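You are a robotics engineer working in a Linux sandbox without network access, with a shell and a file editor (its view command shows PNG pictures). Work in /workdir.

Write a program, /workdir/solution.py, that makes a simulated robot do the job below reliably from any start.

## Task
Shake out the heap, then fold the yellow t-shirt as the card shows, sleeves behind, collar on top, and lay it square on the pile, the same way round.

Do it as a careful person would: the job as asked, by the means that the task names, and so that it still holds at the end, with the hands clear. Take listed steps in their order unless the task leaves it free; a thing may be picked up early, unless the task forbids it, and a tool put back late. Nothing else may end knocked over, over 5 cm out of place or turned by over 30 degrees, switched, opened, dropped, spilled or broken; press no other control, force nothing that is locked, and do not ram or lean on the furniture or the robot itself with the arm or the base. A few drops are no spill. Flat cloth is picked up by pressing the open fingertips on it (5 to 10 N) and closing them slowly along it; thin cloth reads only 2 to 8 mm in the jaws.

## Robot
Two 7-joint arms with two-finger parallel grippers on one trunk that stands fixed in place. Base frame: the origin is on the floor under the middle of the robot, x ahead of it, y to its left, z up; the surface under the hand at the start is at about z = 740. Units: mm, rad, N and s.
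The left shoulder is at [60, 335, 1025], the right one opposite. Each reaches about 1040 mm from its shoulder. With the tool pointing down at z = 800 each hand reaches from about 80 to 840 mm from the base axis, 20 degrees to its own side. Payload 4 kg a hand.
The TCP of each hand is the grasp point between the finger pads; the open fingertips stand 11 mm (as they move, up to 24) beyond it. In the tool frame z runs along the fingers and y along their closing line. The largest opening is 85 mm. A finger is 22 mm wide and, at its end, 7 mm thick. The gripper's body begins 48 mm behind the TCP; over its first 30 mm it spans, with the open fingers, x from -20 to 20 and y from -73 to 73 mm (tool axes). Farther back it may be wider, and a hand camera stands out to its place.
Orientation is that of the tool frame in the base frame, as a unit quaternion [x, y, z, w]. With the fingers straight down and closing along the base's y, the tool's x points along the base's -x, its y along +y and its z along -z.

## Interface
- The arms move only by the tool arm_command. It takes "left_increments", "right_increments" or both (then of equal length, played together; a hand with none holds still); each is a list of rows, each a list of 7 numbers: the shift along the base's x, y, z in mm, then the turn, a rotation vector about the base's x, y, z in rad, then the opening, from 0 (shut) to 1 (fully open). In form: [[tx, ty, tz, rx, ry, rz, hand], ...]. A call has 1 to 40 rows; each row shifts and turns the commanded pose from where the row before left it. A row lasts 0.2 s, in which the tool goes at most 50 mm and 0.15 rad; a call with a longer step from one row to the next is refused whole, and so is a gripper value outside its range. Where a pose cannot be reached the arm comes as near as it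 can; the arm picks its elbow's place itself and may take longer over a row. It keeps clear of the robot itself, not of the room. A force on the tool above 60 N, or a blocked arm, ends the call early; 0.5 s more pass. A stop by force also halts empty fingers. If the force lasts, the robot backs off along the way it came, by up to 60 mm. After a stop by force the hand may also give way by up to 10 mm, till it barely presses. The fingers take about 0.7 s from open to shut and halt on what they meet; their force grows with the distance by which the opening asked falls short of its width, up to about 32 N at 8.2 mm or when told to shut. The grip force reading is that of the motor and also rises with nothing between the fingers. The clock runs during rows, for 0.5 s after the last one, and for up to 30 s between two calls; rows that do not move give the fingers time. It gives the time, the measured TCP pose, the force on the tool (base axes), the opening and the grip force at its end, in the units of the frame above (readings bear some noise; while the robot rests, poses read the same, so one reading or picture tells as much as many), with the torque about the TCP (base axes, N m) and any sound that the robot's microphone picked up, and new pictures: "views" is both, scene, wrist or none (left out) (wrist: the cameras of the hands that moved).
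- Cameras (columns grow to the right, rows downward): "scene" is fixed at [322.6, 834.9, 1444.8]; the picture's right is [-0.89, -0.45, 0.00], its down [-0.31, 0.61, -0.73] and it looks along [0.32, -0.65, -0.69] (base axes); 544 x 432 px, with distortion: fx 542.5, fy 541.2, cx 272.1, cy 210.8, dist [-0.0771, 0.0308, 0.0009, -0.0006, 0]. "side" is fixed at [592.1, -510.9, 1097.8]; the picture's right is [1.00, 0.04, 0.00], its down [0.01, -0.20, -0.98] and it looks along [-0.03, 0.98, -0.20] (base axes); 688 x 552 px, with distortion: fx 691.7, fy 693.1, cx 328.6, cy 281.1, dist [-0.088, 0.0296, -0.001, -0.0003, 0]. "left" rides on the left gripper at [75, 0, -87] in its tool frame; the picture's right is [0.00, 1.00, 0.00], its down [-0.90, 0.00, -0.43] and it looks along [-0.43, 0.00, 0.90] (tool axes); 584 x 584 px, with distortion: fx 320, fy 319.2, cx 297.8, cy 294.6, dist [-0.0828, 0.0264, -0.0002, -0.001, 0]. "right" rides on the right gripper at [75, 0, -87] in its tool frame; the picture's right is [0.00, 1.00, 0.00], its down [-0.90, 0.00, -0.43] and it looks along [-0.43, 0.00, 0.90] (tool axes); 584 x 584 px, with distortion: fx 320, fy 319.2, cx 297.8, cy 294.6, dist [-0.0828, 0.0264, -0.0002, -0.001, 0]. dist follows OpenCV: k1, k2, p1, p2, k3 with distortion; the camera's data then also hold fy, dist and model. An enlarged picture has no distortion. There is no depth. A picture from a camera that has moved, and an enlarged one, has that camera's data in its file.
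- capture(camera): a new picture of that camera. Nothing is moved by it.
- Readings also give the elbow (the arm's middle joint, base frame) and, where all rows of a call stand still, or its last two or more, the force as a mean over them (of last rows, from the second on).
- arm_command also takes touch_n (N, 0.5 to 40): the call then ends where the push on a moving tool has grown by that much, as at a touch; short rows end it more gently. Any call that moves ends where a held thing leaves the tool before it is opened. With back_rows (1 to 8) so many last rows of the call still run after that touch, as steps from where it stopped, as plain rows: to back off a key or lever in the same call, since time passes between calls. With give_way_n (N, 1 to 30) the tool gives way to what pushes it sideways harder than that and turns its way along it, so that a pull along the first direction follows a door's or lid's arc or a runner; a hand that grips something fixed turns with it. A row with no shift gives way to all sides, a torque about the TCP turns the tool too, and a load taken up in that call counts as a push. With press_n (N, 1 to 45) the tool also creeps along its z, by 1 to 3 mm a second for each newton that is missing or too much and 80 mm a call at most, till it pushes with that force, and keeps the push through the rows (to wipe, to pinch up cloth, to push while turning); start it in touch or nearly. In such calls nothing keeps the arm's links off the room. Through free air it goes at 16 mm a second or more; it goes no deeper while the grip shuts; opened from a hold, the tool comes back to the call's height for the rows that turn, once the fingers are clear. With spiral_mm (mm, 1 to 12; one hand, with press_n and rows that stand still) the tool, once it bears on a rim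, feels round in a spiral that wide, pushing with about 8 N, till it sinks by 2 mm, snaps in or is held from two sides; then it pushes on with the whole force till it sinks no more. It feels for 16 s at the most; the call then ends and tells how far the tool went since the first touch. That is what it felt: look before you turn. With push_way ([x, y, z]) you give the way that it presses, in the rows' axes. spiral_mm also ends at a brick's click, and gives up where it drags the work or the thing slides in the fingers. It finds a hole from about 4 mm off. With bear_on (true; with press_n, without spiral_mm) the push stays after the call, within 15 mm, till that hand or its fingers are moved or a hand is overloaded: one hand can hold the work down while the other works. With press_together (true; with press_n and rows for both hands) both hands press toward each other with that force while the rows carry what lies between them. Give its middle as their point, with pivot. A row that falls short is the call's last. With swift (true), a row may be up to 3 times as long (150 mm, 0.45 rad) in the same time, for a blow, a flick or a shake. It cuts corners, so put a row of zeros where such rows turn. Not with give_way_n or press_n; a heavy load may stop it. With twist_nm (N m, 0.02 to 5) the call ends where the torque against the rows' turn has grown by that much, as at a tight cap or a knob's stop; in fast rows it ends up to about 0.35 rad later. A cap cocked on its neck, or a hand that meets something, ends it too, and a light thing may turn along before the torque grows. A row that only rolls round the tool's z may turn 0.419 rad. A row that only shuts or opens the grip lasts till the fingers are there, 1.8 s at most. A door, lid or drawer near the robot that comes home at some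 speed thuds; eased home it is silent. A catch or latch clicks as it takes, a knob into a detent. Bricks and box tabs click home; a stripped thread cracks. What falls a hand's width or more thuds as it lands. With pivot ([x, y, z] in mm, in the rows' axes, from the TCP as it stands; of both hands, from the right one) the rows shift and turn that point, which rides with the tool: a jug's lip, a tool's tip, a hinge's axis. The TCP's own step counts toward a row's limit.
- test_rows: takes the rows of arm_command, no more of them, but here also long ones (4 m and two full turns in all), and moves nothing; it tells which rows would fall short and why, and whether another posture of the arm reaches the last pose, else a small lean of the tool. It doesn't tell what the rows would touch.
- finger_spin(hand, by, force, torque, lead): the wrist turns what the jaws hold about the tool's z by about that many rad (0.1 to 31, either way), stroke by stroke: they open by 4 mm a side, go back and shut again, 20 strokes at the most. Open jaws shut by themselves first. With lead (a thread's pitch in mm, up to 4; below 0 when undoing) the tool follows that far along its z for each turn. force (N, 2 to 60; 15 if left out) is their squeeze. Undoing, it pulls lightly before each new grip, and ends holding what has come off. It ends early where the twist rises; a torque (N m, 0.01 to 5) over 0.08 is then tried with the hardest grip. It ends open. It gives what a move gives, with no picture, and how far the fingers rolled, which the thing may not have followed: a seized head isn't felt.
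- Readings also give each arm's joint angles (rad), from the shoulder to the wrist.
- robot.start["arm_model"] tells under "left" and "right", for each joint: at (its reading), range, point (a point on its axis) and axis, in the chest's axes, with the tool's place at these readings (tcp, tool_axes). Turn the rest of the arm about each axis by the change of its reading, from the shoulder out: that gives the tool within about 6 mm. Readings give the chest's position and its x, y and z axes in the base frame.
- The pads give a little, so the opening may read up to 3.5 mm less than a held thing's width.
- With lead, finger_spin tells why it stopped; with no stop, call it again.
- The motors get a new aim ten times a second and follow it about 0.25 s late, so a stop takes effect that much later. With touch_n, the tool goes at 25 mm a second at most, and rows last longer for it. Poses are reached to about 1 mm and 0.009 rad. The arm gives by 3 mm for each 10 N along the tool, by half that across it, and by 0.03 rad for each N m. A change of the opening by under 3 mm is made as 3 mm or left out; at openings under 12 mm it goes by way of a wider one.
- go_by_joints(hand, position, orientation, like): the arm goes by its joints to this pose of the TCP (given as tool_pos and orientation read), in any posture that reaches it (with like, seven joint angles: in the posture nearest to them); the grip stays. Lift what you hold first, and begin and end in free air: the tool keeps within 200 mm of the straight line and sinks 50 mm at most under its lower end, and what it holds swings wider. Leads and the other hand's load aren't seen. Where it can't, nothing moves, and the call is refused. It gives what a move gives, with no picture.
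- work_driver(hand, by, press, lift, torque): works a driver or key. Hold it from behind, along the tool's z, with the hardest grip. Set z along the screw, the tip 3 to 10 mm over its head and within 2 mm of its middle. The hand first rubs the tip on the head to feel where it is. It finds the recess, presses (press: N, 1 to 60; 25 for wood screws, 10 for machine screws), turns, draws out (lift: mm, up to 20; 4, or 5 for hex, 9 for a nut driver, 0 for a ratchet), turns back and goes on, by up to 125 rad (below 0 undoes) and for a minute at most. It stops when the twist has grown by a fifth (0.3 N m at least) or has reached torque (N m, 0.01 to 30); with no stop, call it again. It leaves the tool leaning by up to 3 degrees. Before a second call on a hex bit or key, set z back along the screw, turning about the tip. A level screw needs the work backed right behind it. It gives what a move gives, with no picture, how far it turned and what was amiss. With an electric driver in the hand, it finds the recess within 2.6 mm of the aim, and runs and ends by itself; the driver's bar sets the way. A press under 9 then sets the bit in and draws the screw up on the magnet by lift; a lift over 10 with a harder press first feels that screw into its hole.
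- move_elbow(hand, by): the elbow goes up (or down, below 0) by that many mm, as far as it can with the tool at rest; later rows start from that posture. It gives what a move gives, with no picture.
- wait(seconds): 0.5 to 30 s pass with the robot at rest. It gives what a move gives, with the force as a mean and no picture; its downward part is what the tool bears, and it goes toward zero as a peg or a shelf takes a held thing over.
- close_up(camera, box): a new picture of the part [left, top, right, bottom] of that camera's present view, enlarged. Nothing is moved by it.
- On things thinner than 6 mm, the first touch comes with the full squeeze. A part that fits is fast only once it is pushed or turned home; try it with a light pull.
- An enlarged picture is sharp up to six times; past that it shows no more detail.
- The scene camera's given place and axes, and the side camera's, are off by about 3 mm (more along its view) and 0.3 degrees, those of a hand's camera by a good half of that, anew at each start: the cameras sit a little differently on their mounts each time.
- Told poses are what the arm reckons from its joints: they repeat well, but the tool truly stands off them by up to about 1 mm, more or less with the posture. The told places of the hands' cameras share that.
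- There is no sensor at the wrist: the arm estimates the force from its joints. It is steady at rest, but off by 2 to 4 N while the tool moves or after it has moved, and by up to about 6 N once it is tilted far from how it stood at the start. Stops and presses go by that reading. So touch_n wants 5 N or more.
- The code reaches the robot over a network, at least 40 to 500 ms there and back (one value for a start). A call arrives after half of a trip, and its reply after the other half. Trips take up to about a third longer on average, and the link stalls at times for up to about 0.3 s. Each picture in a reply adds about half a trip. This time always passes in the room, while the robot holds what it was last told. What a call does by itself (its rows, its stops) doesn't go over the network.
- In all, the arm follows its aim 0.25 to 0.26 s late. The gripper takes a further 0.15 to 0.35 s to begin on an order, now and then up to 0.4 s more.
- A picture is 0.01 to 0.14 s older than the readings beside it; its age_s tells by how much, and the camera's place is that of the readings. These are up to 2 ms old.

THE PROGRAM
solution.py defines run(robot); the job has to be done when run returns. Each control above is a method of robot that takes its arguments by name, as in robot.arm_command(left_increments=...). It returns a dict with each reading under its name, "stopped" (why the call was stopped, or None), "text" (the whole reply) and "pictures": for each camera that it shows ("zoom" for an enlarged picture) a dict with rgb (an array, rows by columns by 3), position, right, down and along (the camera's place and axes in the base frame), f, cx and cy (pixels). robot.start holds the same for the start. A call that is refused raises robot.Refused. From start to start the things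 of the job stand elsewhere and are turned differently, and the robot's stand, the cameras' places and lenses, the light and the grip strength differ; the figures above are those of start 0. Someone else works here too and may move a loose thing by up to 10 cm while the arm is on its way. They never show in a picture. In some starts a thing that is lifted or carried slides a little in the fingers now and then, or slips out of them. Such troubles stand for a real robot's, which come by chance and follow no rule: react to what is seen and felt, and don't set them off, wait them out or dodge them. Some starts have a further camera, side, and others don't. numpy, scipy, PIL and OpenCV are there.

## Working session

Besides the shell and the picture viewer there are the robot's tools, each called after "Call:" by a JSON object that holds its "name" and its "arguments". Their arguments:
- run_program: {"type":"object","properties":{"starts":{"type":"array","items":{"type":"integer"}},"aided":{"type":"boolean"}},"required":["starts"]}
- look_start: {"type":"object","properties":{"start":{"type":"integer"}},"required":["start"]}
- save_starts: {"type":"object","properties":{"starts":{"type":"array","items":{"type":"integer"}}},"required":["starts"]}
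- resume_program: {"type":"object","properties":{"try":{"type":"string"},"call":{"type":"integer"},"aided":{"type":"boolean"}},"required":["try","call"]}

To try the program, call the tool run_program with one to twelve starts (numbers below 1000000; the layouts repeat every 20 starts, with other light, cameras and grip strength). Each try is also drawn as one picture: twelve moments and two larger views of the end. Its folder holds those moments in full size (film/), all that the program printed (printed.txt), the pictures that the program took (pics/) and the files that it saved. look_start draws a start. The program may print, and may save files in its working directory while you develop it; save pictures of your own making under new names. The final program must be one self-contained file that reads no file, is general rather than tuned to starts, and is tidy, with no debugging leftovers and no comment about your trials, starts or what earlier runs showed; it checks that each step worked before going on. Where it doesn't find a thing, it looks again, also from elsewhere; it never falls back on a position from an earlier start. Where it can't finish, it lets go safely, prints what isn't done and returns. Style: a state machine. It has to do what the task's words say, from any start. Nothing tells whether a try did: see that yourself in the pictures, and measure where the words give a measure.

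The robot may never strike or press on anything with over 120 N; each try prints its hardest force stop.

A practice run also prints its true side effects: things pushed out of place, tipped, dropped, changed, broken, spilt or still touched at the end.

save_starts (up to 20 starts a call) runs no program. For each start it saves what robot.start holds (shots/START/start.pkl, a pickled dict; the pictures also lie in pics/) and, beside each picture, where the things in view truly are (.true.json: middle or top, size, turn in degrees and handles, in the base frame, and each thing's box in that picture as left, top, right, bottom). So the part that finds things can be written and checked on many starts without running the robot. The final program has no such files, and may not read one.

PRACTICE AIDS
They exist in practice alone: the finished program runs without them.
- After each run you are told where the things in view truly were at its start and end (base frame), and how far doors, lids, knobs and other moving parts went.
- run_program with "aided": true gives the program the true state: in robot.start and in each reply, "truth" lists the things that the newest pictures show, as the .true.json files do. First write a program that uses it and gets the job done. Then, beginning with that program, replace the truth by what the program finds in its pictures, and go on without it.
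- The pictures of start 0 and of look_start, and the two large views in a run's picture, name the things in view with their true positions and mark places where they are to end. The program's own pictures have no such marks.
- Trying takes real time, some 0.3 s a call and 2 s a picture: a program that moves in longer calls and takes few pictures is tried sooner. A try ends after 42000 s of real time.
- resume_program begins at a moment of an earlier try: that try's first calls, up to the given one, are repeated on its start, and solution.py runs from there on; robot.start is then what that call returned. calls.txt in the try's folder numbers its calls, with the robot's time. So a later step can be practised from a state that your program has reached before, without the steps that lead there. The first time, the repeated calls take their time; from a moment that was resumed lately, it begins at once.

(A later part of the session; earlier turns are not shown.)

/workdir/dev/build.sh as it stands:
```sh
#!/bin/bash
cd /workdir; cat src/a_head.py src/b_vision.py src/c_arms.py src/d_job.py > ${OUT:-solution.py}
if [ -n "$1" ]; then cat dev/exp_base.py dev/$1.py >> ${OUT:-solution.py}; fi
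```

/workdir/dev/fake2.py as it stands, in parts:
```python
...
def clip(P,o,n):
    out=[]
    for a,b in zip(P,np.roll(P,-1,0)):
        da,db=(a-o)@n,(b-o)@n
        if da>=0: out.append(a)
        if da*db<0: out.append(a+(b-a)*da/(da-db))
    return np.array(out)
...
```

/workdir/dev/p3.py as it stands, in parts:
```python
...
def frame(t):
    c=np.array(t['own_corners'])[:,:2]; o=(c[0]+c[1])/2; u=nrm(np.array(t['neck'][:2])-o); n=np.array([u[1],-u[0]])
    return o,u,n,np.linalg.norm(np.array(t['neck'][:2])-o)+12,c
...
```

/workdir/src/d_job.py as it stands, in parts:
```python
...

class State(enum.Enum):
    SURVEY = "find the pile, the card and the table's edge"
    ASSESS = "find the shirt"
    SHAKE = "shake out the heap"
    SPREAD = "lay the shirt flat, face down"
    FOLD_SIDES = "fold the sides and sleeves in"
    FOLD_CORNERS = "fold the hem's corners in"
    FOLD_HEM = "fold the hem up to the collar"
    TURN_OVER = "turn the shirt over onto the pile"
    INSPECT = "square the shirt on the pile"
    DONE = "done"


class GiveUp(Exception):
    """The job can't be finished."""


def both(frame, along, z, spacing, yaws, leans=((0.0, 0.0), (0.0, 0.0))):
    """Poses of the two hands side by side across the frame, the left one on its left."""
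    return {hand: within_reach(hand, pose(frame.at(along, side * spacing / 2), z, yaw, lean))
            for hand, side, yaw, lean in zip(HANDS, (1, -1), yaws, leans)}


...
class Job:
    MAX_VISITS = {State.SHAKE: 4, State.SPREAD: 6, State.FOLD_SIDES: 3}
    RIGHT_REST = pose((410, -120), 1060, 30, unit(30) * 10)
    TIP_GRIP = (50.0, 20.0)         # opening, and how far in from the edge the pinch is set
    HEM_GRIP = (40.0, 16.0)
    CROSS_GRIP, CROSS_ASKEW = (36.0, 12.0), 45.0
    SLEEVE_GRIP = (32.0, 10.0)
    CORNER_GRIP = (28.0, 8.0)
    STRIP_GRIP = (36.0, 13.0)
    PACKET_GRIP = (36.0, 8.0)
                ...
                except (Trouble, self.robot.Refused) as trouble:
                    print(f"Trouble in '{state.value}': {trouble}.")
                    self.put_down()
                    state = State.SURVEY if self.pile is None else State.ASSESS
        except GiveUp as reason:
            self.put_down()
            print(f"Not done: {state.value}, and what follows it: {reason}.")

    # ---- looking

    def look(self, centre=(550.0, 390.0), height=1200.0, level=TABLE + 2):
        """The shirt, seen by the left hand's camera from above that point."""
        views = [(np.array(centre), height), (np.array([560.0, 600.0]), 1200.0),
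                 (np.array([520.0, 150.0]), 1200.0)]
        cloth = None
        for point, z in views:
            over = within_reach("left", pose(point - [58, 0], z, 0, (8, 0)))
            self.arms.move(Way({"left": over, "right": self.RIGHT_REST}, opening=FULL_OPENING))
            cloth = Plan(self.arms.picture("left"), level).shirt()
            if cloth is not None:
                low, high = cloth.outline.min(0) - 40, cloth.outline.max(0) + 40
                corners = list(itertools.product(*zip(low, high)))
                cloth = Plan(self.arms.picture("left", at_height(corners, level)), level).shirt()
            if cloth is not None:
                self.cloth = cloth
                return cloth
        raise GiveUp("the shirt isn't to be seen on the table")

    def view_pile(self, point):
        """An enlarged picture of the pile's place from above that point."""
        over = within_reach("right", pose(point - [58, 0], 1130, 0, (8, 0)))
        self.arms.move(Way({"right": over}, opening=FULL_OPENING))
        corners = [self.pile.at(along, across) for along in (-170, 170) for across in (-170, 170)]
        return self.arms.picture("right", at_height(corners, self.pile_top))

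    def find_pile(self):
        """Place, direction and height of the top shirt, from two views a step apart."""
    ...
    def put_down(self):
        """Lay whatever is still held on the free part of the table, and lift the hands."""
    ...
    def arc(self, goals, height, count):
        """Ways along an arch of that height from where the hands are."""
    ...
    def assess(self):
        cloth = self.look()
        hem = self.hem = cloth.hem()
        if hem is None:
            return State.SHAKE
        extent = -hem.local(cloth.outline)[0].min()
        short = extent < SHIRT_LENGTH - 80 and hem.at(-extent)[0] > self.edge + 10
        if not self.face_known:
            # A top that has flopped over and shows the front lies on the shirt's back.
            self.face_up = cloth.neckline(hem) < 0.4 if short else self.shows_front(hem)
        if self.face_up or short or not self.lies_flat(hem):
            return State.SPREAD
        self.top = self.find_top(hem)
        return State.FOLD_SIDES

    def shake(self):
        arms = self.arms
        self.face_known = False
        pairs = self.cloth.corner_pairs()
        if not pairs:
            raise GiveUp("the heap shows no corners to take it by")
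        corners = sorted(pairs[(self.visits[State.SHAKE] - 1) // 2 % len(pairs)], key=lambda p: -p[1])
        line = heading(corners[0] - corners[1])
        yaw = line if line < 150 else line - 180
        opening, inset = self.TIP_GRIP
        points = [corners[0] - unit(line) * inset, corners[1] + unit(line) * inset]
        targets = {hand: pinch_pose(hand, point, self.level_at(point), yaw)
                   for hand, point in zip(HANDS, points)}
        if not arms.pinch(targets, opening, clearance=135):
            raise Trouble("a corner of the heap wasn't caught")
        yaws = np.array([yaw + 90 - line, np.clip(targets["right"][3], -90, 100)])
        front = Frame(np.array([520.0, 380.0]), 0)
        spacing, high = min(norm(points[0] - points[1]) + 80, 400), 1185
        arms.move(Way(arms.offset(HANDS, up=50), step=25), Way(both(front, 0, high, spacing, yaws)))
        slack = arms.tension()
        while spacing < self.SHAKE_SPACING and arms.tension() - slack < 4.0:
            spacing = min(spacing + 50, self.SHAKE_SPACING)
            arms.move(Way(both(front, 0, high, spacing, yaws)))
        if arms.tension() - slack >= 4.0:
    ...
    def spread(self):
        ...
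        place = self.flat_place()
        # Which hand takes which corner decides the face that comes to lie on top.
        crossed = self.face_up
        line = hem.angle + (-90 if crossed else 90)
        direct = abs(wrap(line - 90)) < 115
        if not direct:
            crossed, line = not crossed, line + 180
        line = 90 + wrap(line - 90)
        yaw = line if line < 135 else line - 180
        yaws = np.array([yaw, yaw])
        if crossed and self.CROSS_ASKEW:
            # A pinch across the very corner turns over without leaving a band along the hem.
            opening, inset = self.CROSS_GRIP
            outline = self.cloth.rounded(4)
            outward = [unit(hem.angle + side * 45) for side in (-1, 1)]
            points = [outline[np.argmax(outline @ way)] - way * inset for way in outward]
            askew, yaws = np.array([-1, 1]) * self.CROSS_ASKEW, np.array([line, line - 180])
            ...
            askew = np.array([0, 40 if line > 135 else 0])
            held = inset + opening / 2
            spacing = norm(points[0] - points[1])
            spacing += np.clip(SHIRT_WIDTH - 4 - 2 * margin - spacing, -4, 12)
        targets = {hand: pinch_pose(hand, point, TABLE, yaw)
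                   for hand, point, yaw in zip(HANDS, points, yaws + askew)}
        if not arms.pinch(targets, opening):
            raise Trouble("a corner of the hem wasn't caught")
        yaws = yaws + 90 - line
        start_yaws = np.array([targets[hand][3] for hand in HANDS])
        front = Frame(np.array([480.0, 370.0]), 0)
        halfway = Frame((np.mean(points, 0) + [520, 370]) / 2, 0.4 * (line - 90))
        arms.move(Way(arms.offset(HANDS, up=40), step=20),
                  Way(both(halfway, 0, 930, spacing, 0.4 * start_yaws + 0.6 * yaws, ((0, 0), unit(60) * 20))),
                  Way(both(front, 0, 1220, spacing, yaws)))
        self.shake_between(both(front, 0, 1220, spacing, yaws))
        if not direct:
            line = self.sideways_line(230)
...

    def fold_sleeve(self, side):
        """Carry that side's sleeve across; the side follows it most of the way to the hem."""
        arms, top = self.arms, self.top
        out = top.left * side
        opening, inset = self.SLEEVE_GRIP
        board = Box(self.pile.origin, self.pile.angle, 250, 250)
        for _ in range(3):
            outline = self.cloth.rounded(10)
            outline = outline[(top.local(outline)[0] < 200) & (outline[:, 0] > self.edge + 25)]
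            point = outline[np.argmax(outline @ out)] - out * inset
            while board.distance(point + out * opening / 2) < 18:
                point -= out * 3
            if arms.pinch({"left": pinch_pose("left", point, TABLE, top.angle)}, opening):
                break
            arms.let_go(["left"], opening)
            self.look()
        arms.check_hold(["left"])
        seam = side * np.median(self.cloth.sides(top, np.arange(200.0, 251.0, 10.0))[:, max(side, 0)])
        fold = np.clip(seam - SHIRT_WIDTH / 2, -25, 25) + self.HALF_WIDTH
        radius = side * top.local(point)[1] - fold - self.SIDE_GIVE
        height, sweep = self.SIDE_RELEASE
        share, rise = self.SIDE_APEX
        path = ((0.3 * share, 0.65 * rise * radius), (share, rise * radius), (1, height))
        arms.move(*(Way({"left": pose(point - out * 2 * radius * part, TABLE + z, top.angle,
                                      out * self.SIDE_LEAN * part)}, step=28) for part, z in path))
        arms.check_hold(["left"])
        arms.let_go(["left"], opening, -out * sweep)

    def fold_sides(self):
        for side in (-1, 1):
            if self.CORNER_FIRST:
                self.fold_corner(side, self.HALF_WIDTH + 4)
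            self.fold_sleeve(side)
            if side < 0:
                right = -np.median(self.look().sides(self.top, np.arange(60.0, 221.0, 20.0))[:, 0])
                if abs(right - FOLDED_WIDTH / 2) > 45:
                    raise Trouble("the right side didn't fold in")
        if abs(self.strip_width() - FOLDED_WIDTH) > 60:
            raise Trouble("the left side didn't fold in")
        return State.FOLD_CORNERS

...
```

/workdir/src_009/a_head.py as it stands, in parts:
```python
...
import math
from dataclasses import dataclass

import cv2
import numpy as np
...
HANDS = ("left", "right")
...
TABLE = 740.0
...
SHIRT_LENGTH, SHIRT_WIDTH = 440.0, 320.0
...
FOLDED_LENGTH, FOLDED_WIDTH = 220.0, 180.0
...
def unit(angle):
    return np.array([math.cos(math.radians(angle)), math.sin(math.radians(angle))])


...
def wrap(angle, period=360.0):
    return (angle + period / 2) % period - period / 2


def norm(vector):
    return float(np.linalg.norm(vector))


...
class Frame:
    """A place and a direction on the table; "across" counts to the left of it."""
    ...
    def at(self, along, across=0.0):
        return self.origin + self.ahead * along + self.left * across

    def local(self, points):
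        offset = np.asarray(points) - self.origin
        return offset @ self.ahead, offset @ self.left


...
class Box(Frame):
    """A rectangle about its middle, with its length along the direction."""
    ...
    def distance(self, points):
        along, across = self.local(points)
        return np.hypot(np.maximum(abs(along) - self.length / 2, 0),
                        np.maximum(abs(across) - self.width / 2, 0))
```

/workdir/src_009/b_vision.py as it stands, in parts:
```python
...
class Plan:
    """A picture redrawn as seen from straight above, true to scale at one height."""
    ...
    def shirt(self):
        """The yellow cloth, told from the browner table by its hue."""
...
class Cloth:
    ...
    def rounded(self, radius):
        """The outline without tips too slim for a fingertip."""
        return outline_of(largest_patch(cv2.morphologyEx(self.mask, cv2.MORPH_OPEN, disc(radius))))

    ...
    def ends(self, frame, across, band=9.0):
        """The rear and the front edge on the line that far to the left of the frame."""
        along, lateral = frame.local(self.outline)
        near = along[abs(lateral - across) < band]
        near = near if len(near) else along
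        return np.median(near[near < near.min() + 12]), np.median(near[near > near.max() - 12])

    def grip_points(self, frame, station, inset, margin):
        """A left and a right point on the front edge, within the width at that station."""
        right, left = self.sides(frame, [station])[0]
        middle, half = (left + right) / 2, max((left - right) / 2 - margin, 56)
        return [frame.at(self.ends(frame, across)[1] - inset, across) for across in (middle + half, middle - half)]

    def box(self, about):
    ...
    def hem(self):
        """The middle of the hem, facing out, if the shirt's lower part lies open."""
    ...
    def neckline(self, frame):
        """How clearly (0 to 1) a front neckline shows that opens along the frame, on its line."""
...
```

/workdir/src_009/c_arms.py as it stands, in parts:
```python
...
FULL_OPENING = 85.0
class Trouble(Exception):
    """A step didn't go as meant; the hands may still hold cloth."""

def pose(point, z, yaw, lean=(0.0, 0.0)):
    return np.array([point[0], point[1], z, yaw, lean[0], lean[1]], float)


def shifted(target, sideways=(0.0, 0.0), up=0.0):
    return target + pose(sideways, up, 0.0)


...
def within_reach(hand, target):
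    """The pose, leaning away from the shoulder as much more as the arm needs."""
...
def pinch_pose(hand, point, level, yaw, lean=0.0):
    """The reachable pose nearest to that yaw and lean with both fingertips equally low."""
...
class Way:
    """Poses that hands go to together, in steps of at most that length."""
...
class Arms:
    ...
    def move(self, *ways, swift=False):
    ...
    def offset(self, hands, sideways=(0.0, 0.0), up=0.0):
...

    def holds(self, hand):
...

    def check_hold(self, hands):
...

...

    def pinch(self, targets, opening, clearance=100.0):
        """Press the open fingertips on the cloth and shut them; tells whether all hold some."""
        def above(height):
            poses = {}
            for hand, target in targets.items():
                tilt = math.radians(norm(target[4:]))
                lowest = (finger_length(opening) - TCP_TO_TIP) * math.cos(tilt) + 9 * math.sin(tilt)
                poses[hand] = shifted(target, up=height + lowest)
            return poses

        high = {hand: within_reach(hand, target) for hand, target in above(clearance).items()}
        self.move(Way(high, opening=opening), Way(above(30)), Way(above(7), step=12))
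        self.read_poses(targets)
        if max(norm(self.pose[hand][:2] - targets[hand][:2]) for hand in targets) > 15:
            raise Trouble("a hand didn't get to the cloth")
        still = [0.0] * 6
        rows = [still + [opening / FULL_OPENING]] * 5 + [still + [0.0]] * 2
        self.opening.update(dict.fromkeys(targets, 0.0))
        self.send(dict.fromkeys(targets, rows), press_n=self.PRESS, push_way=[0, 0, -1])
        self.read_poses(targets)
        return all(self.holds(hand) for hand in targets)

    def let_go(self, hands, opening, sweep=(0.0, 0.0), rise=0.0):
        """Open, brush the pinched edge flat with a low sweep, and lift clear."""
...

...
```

View /workdir/out/a.png

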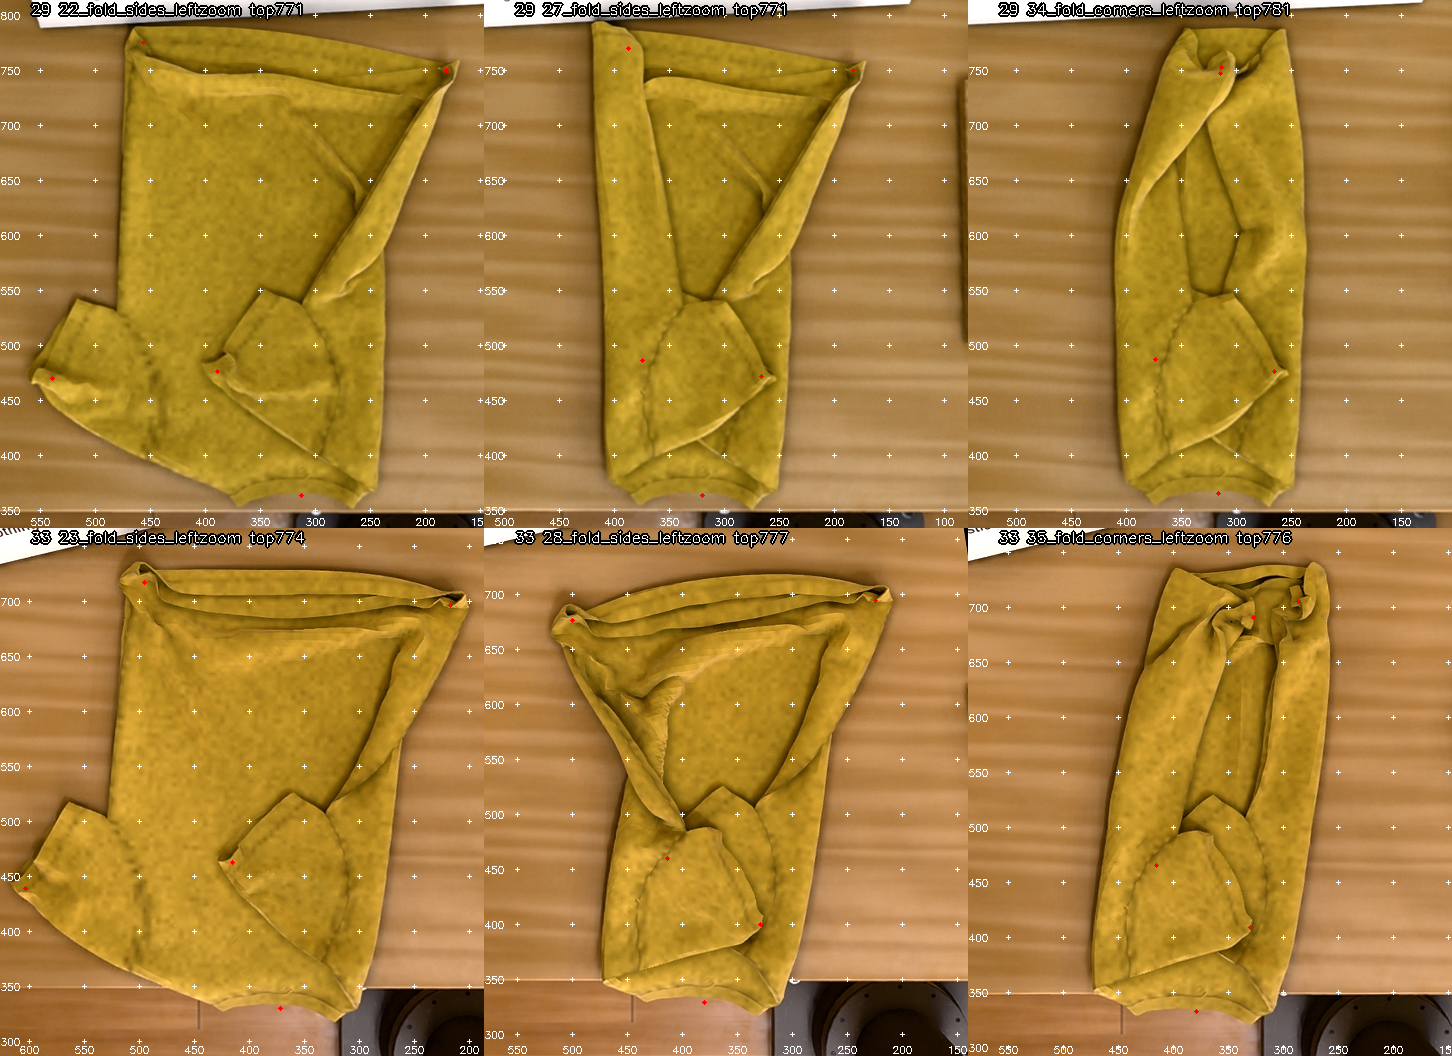

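```bash
cd /workdir && cp -r src src_011 && python3 - <<'EOF'
import re
p='src/c_arms.py'; s=open(p).read()
s=s.replace('''def pose(point, z, yaw''','''class Missed(Trouble):
    """A pinch caught too little; the shirt still lies where it did."""


def pose(point, z, yaw''',1)
s=s.replace('''    def pinch(self, targets, opening, clearance=100.0):
        """Press the open fingertips on the cloth and shut them; tells whether all hold some."""''','''    def pinch(self, targets, opening, clearance=100.0, thickness=1.0):
        """Press the open fingertips on the cloth and shut them on at least that thickness."""''')
s=s.replace('''        return all(self.holds(hand) for hand in targets)
''','''        for hand in targets:
            if self.reading[hand + "_grip_width"] <= thickness:
                self.let_go(targets, opening)
                raise Missed(f"the {hand} hand caught too little cloth")
''')
open(p,'w').write(s)

p='src/b_vision.py'; s=open(p).read()
s=s.replace('''    def grip_points(self, frame, station, inset, margin):
        """A left and a right point on the front edge, within the width at that station."""
        right, left = self.sides(frame, [station])[0]
        middle, half = (left + right) / 2, max((left - right) / 2 - margin, 56)
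        return [frame.at(self.ends(frame, across)[1] - inset, across) for across in (middle + half, middle - half)]
''','''    def grip_points(self, frame, inset, spacing):
        """A left and a right point on the front edge, about its middle."""
        middle = self.sides(frame, [self.ends(frame, 0, 50)[1] - 28]).mean()
        return [frame.at(self.ends(frame, across)[1] - inset, across)
                for across in (middle + spacing / 2, middle - spacing / 2)]
''')
open(p,'w').write(s)

p='src/a_head.py'; s=open(p).read()
s=s.replace('from dataclasses import dataclass\n','from dataclasses import dataclass\nfrom functools import partial\n')
open(p,'w').write(s)

p='src/d_job.py'; s=open(p).read()
a=s.index('class State'); b=s.index('class GiveUp')
s=s[:a]+'''class State(enum.Enum):
    SURVEY = "find the pile, the card and the table's edge"
    ASSESS = "find the shirt"
    SHAKE = "shake out the heap"
    SPREAD = "lay the shirt flat, face down"
    RIGHT_SLEEVE = "fold the right side and sleeve in"
    LEFT_SLEEVE = "fold the left side and sleeve in"
    RIGHT_CORNER = "fold the hem's right corner in"
    LEFT_CORNER = "fold the hem's left corner in"
    FOLD_HEM = "fold the hem up to the collar"
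    TURN_OVER = "turn the shirt over onto the pile"
    INSPECT = "check the shirt on the pile"
    STRAIGHTEN = "draw the shirt square on the pile"
    DONE = "done"


'''+s[b:]
a=s.index('    MAX_VISITS'); b=s.index('    # ---- looking')
s=s[:a]+'''    MAX_VISITS = {State.SHAKE: 5, State.SPREAD: 8, State.TURN_OVER: 5, State.STRAIGHTEN: 3}
    RIGHT_REST = pose((410, -120), 1060, 30, unit(30) * 10)
    TIP_GRIP = (50.0, 20.0)         # opening, and how far in from the edge the pinch is set
    HEM_GRIP, HEM_DIAGONAL = (40.0, 16.0), False
    CROSS_GRIP = (28.0, 10.0)
    SLEEVE_GRIP = (32.0, 10.0)
    CORNER_GRIP = (28.0, 8.0)
    STRIP_GRIP, STRIP_SPACING = (36.0, 13.0), 100.0
    PACKET_GRIP, PACKET_SPACING = (56.0, 16.0), 110.0
    NUDGE_GRIP = (36.0, 10.0)
    SHAKE_SPACING = 440.0
    SHAKE_PATH = ((165, 1175), (175, 1080), (310, 910), (450, 815), (570, 790))
    CARD_MARGIN = 10.0
    SPREAD_RELEASE = (4.0, 30.0)    # height, and sweep
    HALF_WIDTH = {-1: 86.0, 1: 84.0}
    SIDE_APEX = (0.42, 1.0)
    SIDE_RELEASE = 40.0
    SIDE_GIVE = 7.0
    CORNER_TURN, CORNER_OVER, CORNER_SHORT = 45.0, {-1: 18.0, 1: 10.0}, 16.0
    CORNER_RELEASE = (15.0, 26.0)
    HEM_FOLD, HEM_BEND = 216.0, 15.0
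    HEM_KEEP = True
    HEM_RELEASE = (30.0, 34.0)
    PACKET_TILTS, PACKET_TOE = (-15.0, 20.0), 0.0
    PILE_LEAN = 30.0
    PILE_RELEASE = (26.0, 30.0, 4.0)

    def __init__(self, robot):
        self.robot = robot
        self.arms = Arms(robot)
        self.visits = dict.fromkeys(State, 0)
        self.misses = 0
        self.pile = self.pile_top = self.card = self.edge = None
        self.cloth = self.hem = self.top = None
        self.face_up = self.face_known = False

    def run(self):
        steps = {State.SURVEY: self.survey, State.ASSESS: self.assess, State.SHAKE: self.shake,
                 State.SPREAD: self.spread,
                 State.RIGHT_SLEEVE: partial(self.fold_sleeve, -1), State.LEFT_SLEEVE: partial(self.fold_sleeve, 1),
                 State.RIGHT_CORNER: partial(self.fold_corner, -1), State.LEFT_CORNER: partial(self.fold_corner, 1),
                 State.FOLD_HEM: self.fold_hem, State.TURN_OVER: self.turn_over,
                 State.INSPECT: self.inspect, State.STRAIGHTEN: self.straighten}
        state = State.SURVEY
        try:
            while state is not State.DONE:
                self.visits[state] += 1
                if self.visits[state] > self.MAX_VISITS.get(state, 16):
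                    raise GiveUp("it was tried too often")
                try:
                    state = self.attempt(steps[state])
                except (Trouble, self.robot.Refused) as trouble:
                    print(f"Trouble in '{state.value}': {trouble}.")
                    self.put_down()
                    state = State.SURVEY if self.pile is None else State.ASSESS
        except GiveUp as reason:
            self.put_down()
            print(f"Not done: {state.value}, and what follows it: {reason}.")

    def attempt(self, step):
        """Do a step; after a missed pinch, look again and pinch deeper."""
        for self.misses in range(3):
            try:
                return step()
            except Missed as missed:
                print(f"Pinching again: {missed}.")
                self.look_again()
        raise Trouble("the cloth wasn't caught in three pinches")

    def grip(self, usual):
        return np.add(usual, (6 * self.misses, 9 * self.misses))

'''+s[b:]
s=s.replace('''        """The shirt, seen by the left hand's camera from above that point."""
''','''        """The shirt, seen by the left hand's camera from above that point."""
        self.look_again = partial(self.look, centre, height, level)
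''')
s=s.replace('''        self.cloth = self.hem = self.top = None
''','''        self.cloth = self.hem = self.top = self.look_again = None
''')
s=s.replace("        return State.FOLD_SIDES\n","        return State.RIGHT_SLEEVE\n")
s=s.replace("        opening, inset = self.TIP_GRIP\n","        opening, inset = self.grip(self.TIP_GRIP)\n")
s=s.replace('''        if not arms.pinch(targets, opening, clearance=135):
            raise Trouble("a corner of the heap wasn't caught")
''','''        arms.pinch(targets, opening, clearance=135)
''')
a=s.index("        yaw = line if line < 135"); b=s.index("        yaws = yaws + 90 - line\n")
s=s[:a]+'''        opening, inset = self.grip(self.CROSS_GRIP if crossed else self.HEM_GRIP)
        sides = np.array([-1, 1] if crossed else [1, -1])
        if crossed or self.HEM_DIAGONAL:
            # A pinch across the very corner turns over without leaving a band along the hem.
            outline = self.cloth.rounded(4)
            outward = [unit(hem.angle + side * 45) for side in sides]
            points = [outline[np.argmax(outline @ way)] - way * inset for way in outward]
            askew = sides * 45
            yaws = line - 180 * (line + askew > 165)
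            held = (inset + opening / 2) * 0.7
            spacing = min(SHIRT_WIDTH - 1.41 * (inset + opening / 4), norm(points[0] - points[1]) + 10)
        else:
            yaws = np.full(2, line if line < 135 else line - 180)
            points = self.cloth.grip_points(hem, inset, np.ptp(self.cloth.sides(hem, [-25])) - 44)
            askew = np.array([0, 40 if line > 135 else 0])
            held = inset + opening / 2
            spacing = norm(points[0] - points[1])
            spacing += np.clip(SHIRT_WIDTH - 48 - spacing, -4, 12)
        targets = {hand: pinch_pose(hand, point, TABLE, yaw)
                   for hand, point, yaw in zip(HANDS, points, yaws + askew)}
        arms.pinch(targets, opening)
'''+s[b:]
a=s.index("    def fold_sleeve")
s=s[:a]+'''    def fold_sleeve(self, side):
        """Carry that side's sleeve across; the side follows it most of the way to the hem."""
        arms, top = self.arms, self.top
        out = top.left * side
        opening, inset = self.grip(self.SLEEVE_GRIP)
        board = Box(self.pile.origin, self.pile.angle, 250, 250)
        outline = self.cloth.rounded(10)
        outline = outline[(top.local(outline)[0] < 200) & (outline[:, 0] > self.edge + 25)]
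        point = outline[np.argmax(outline @ out)] - out * inset
        while board.distance(point + out * opening / 2) < 18:
            point -= out * 3
        arms.pinch({"left": pinch_pose("left", point, TABLE, top.angle)}, opening)
        seam = side * np.median(self.cloth.sides(top, np.arange(200.0, 251.0, 10.0))[:, max(side, 0)])
        fold = np.clip(seam - SHIRT_WIDTH / 2, -25, 25) + self.HALF_WIDTH[side]
        radius = side * top.local(point)[1] - fold - self.SIDE_GIVE
        share, rise = self.SIDE_APEX
        path = ((0.3 * share, 0.65 * rise * radius), (share, rise * radius), (1, self.SIDE_RELEASE))
        arms.move(*(Way({"left": pose(point - out * 2 * radius * part, TABLE + z, top.angle)}, step=28)
                    for part, z in path))
        arms.check_hold(["left"])
        arms.let_go(["left"], opening)
        return self.check_sleeve(side)

    def check_sleeve(self, side):
        if side < 0:
            right = -np.median(self.look().sides(self.top, UPPER_HALF)[:, 0])
            if abs(right - FOLDED_WIDTH / 2) > 45:
                raise Trouble("the right side didn't fold in")
            return State.LEFT_SLEEVE
        self.look_at_strip()
        if abs(self.strip_width() - FOLDED_WIDTH) > 60:
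            raise Trouble("the left side didn't fold in")
        return State.RIGHT_CORNER

    def look_at_strip(self):
        """Look again, and centre the frame on the upper half of the folded strip."""
        slope, shift = np.polyfit(UPPER_HALF, self.look().sides(self.top, UPPER_HALF).mean(1), 1)
        self.top = Frame(self.top.at(0, shift), self.top.angle + math.degrees(math.atan(slope)))

    def strip_width(self):
        return float(np.median(np.ptp(self.cloth.sides(self.top, UPPER_HALF), axis=1)))

    def fold_corner(self, side):
        arms, top = self.arms, self.top
        following = State.LEFT_CORNER if side < 0 else State.FOLD_HEM
        out = top.left * side
        outline = self.cloth.rounded(6)
        outline = outline[top.local(outline)[0] > 280]
        tip = outline[np.argmax(outline @ (out + 0.2 * top.ahead))]
        width, reach = self.strip_width(), side * top.local(tip)[1]
        if reach < width / 2 + 10:
            return following
        opening, inset = self.grip(self.CORNER_GRIP)
        arms.pinch({"left": pinch_pose("left", tip - out * inset, TABLE, top.angle, 28)}, opening)
        length = self.cloth.ends(top, 0, 40)[1]
        across = width - min(reach + 20, SHIRT_WIDTH / 2) + inset + opening / 2 + 2 - self.CORNER_OVER[side]
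        height, sweep = self.CORNER_RELEASE
        goal = pose(top.at(length - self.CORNER_SHORT, side * across), TABLE + height,
                    top.angle + side * self.CORNER_TURN, top.ahead * 22 + out * 35)
        arms.move(*self.arc({"left": goal}, 48, 8))
        arms.let_go(["left"], opening, -out * sweep)
        self.look_at_strip()
        return following

    def fold_hem(self):
        arms, top = self.arms, self.top
        opening, inset = self.grip(self.STRIP_GRIP)
        points = self.cloth.grip_points(top, inset, self.STRIP_SPACING)
        targets = {hand: pinch_pose(hand, point, TABLE + 3, top.angle + 90, tilt)
                   for hand, point, tilt in zip(HANDS, points, (-15, 30))}
        arms.pinch(targets, opening)
        height, sweep = self.HEM_RELEASE
        goals = {}
        for (hand, target), side in zip(targets.items(), (1, -1)):
            held_at = top.local(np.mean(points, 0))[0] - opening / 2
            place = top.at(2 * self.HEM_FOLD - held_at + self.HEM_BEND, side * (self.STRIP_SPACING / 2 - 1))
            yaw = 2 * (top.angle + 90) - target[3]
            tilt = target[4:] @ unit(target[3]) if self.HEM_KEEP else {1: -15, -1: 25}[side]
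            goals[hand] = within_reach(hand, pose(place, TABLE + height, yaw, unit(yaw) * tilt))
        arms.move(*self.arc(goals, 130, 12))
        arms.check_hold(HANDS)
        arms.let_go(HANDS, opening, top.ahead * -sweep)
        self.look(top.at(FOLDED_LENGTH / 2), 1130, TABLE + 14)
        return State.TURN_OVER

    def turn_over(self):
        arms, top = self.arms, self.top
        self.find_pile()
        opening, inset = self.grip(self.PACKET_GRIP) if self.misses > 1 else self.PACKET_GRIP
        points = self.cloth.grip_points(top, inset, self.PACKET_SPACING)
        targets = {hand: pinch_pose(hand, point, TABLE + 8, top.angle + 90, tilt)
                   for hand, point, tilt in zip(HANDS, points, self.PACKET_TILTS)}
        arms.move(Way({"right": self.RIGHT_REST}))
        arms.pinch(targets, opening, thickness=1.0 if self.misses else 4.0)
        tilts = np.array([target[4:] @ top.left for target in targets.values()])
        grip = Frame(np.mean(points, 0), top.angle)
        skew = top.local(points[0])[0] - top.local(points[1])[0]
        held = inset + opening / 2
        hanging = FOLDED_LENGTH + 10 - held
        pile, high = self.pile, self.pile_top + hanging + 35

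        def over(frame, along, z, flipped):
            toe = np.array([-1, 1]) * self.PACKET_TOE * min(flipped + 1, 1)
            leans = [frame.left * tilt + frame.ahead * self.PILE_LEAN * max(flipped, 0) for tilt in tilts + toe]
            poses = both(frame, along, z, self.PACKET_SPACING, [frame.angle + 90] * 2, leans)
            # Each hand keeps its own distance from the collar, so that the shirt hangs plumb.
            turn = math.pi / 2 * flipped
            return {hand: shifted(poses[hand], frame.ahead * -math.sin(turn) * side * skew / 2,
                                  math.cos(turn) * side * skew / 2) for hand, side in zip(HANDS, (1, -1))}

        far = pile.length / 2 + 22
        arms.move(Way(over(grip, -8, TABLE + 45, -1), step=18), Way(over(grip, -50, TABLE + 140, -0.5)),
                  Way(over(grip, -70, high, 0)), Way(over(pile, far, high, 0), step=35))
        arms.check_hold(HANDS)
        self.hovering()
        height, sweep, rise = self.PILE_RELEASE
        low = self.pile_top + hanging
        first, last = far - 40, held - 116
        ways = [Way(over(pile, far, low, 0), step=20), Way(over(pile, first, low - 6, 0), step=20)]
        for part in np.linspace(0, 1, 8)[1:]:
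            ways.append(Way(over(pile, first + (last - first) * part,
                                 low - 6 + (self.pile_top + height - low + 6) * part, part)))
        arms.move(*ways)
        arms.check_hold(HANDS)
        arms.let_go(HANDS, opening, pile.ahead * -sweep, rise)
        return State.INSPECT

    def hovering(self):
        pass

    def look_on_pile(self):
        self.look_again = self.look_on_pile
        self.arms.move(Way({"left": pose((450, 420), 1050, 45)}, opening=FULL_OPENING))
        self.cloth = Plan(self.view_pile(self.pile.origin), self.pile_top + 16).shirt()
        if self.cloth is None:
            raise Trouble("the shirt isn't on the pile")
        return self.cloth

    def inspect(self):
        cloth = self.look_on_pile()
        box = cloth.box(self.pile.angle)
        along, across = self.pile.local(box.origin)
        print(f"On the pile: {box.width:.0f} x {box.length:.0f}, at {along:.0f}, {across:.0f},"
              f" turn {wrap(box.angle - self.pile.angle):.0f}; neck {cloth.neckline(self.pile):.2f}.")
        return State.DONE

    def straighten(self):
        """Take the shirt by its fold and draw it to the pile's middle."""
        arms, pile = self.arms, self.pile
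        box = self.cloth.box(pile.angle)
        opening, inset = self.grip(self.NUDGE_GRIP)
        points = self.cloth.grip_points(Frame(box.origin, box.angle + 180), inset, self.PACKET_SPACING)[::-1]
        targets = {hand: pinch_pose(hand, point, self.pile_top + 10, box.angle + 90, tilt)
                   for hand, point, tilt in zip(HANDS, points, self.PACKET_TILTS)}
        arms.pinch(targets, opening)
        turn = wrap(pile.angle - box.angle)
        goals = {hand: pose(pile.at(*box.local(target[:2])), arms.pose[hand][2] + 10, target[3] + turn, target[4:])
                 for hand, target in targets.items()}
        arms.move(Way(arms.offset(HANDS, up=10), step=10), Way(goals, step=6), Way(goals))
        arms.let_go(HANDS, opening, pile.ahead * -16, 4)
        return State.INSPECT


def run(robot):
    Job(robot).run()
'''
s=s.replace('''class State(enum.Enum):''','''UPPER_HALF = np.arange(60.0, 221.0, 20.0)     # stations below the collar at which the width is read


class State(enum.Enum):''')
open(p,'w').write(s)
EOF
sed -n '/def spread/,/def fold_sleeve/p' src/d_job.py
```

```text
    def spread(self):
        arms, hem = self.arms, self.hem
        self.face_known = False
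        place = self.flat_place()
        # Which hand takes which corner decides the face that comes to lie on top.
        crossed = self.face_up
        line = hem.angle + (-90 if crossed else 90)
        direct = abs(wrap(line - 90)) < 115
        if not direct:
            crossed, line = not crossed, line + 180
        line = 90 + wrap(line - 90)
        opening, inset = self.grip(self.CROSS_GRIP if crossed else self.HEM_GRIP)
        sides = np.array([-1, 1] if crossed else [1, -1])
        if crossed or self.HEM_DIAGONAL:
            # A pinch across the very corner turns over without leaving a band along the hem.
            outline = self.cloth.rounded(4)
            outward = [unit(hem.angle + side * 45) for side in sides]
            points = [outline[np.argmax(outline @ way)] - way * inset for way in outward]
            askew = sides * 45
            yaws = line - 180 * (line + askew > 165)
            held = (inset + opening / 2) * 0.7
            spacing = min(SHIRT_WIDTH - 1.41 * (inset + opening / 4), norm(points[0] - points[1]) + 10)
        else:
            yaws = np.full(2, line if line < 135 else line - 180)
            points = self.cloth.grip_points(hem, inset, np.ptp(self.cloth.sides(hem, [-25])) - 44)
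            askew = np.array([0, 40 if line > 135 else 0])
            held = inset + opening / 2
            spacing = norm(points[0] - points[1])
            spacing += np.clip(SHIRT_WIDTH - 48 - spacing, -4, 12)
        targets = {hand: pinch_pose(hand, point, TABLE, yaw)
                   for hand, point, yaw in zip(HANDS, points, yaws + askew)}
        arms.pinch(targets, opening)
        yaws = yaws + 90 - line
        start_yaws = np.array([targets[hand][3] for hand in HANDS])
        front = Frame(np.array([480.0, 370.0]), 0)
        halfway = Frame((np.mean(points, 0) + [520, 370]) / 2, 0.4 * (line - 90))
        arms.move(Way(arms.offset(HANDS, up=40), step=20),
                  Way(both(halfway, 0, 930, spacing, 0.4 * start_yaws + 0.6 * yaws, ((0, 0), unit(60) * 20))),
                  Way(both(front, 0, 1220, spacing, yaws)))
        self.shake_between(both(front, 0, 1220, spacing, yaws))
        if not direct:
            line = self.sideways_line(230)
            arms.move(*(Way(both(line, along, z, spacing, yaws - 90))
                        for along, z in ((-200, 1210), (-260, 1120), (-230, 950), (0, TABLE + 25))))
            arms.let_go(HANDS, opening)
            self.face_up, self.face_known = self.face_up != crossed, True
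            return State.ASSESS
        height, sweep = self.SPREAD_RELEASE
        behind = Frame(place.at((self.edge - 55 - place.origin[0]) / place.ahead[0]), 0)
        yaws_there, leans = yaws + place.angle, (place.ahead * 20, (0, 0))
        end = Way(both(place, -held, TABLE + height + 8, spacing, yaws_there, leans), step=25)
        arms.move(Way(both(behind, 0, 1200, spacing, yaws)), Way(both(behind, 0, 1050, spacing, yaws)),
                  Way(both(place, -held - 60, 800, spacing, yaws_there, leans), step=110), end, swift=True)
        arms.check_hold(HANDS)
        arms.let_go(HANDS, opening, place.ahead * (sweep if crossed else 0))
        return State.ASSESS

    def fold_sleeve(self, side):
```

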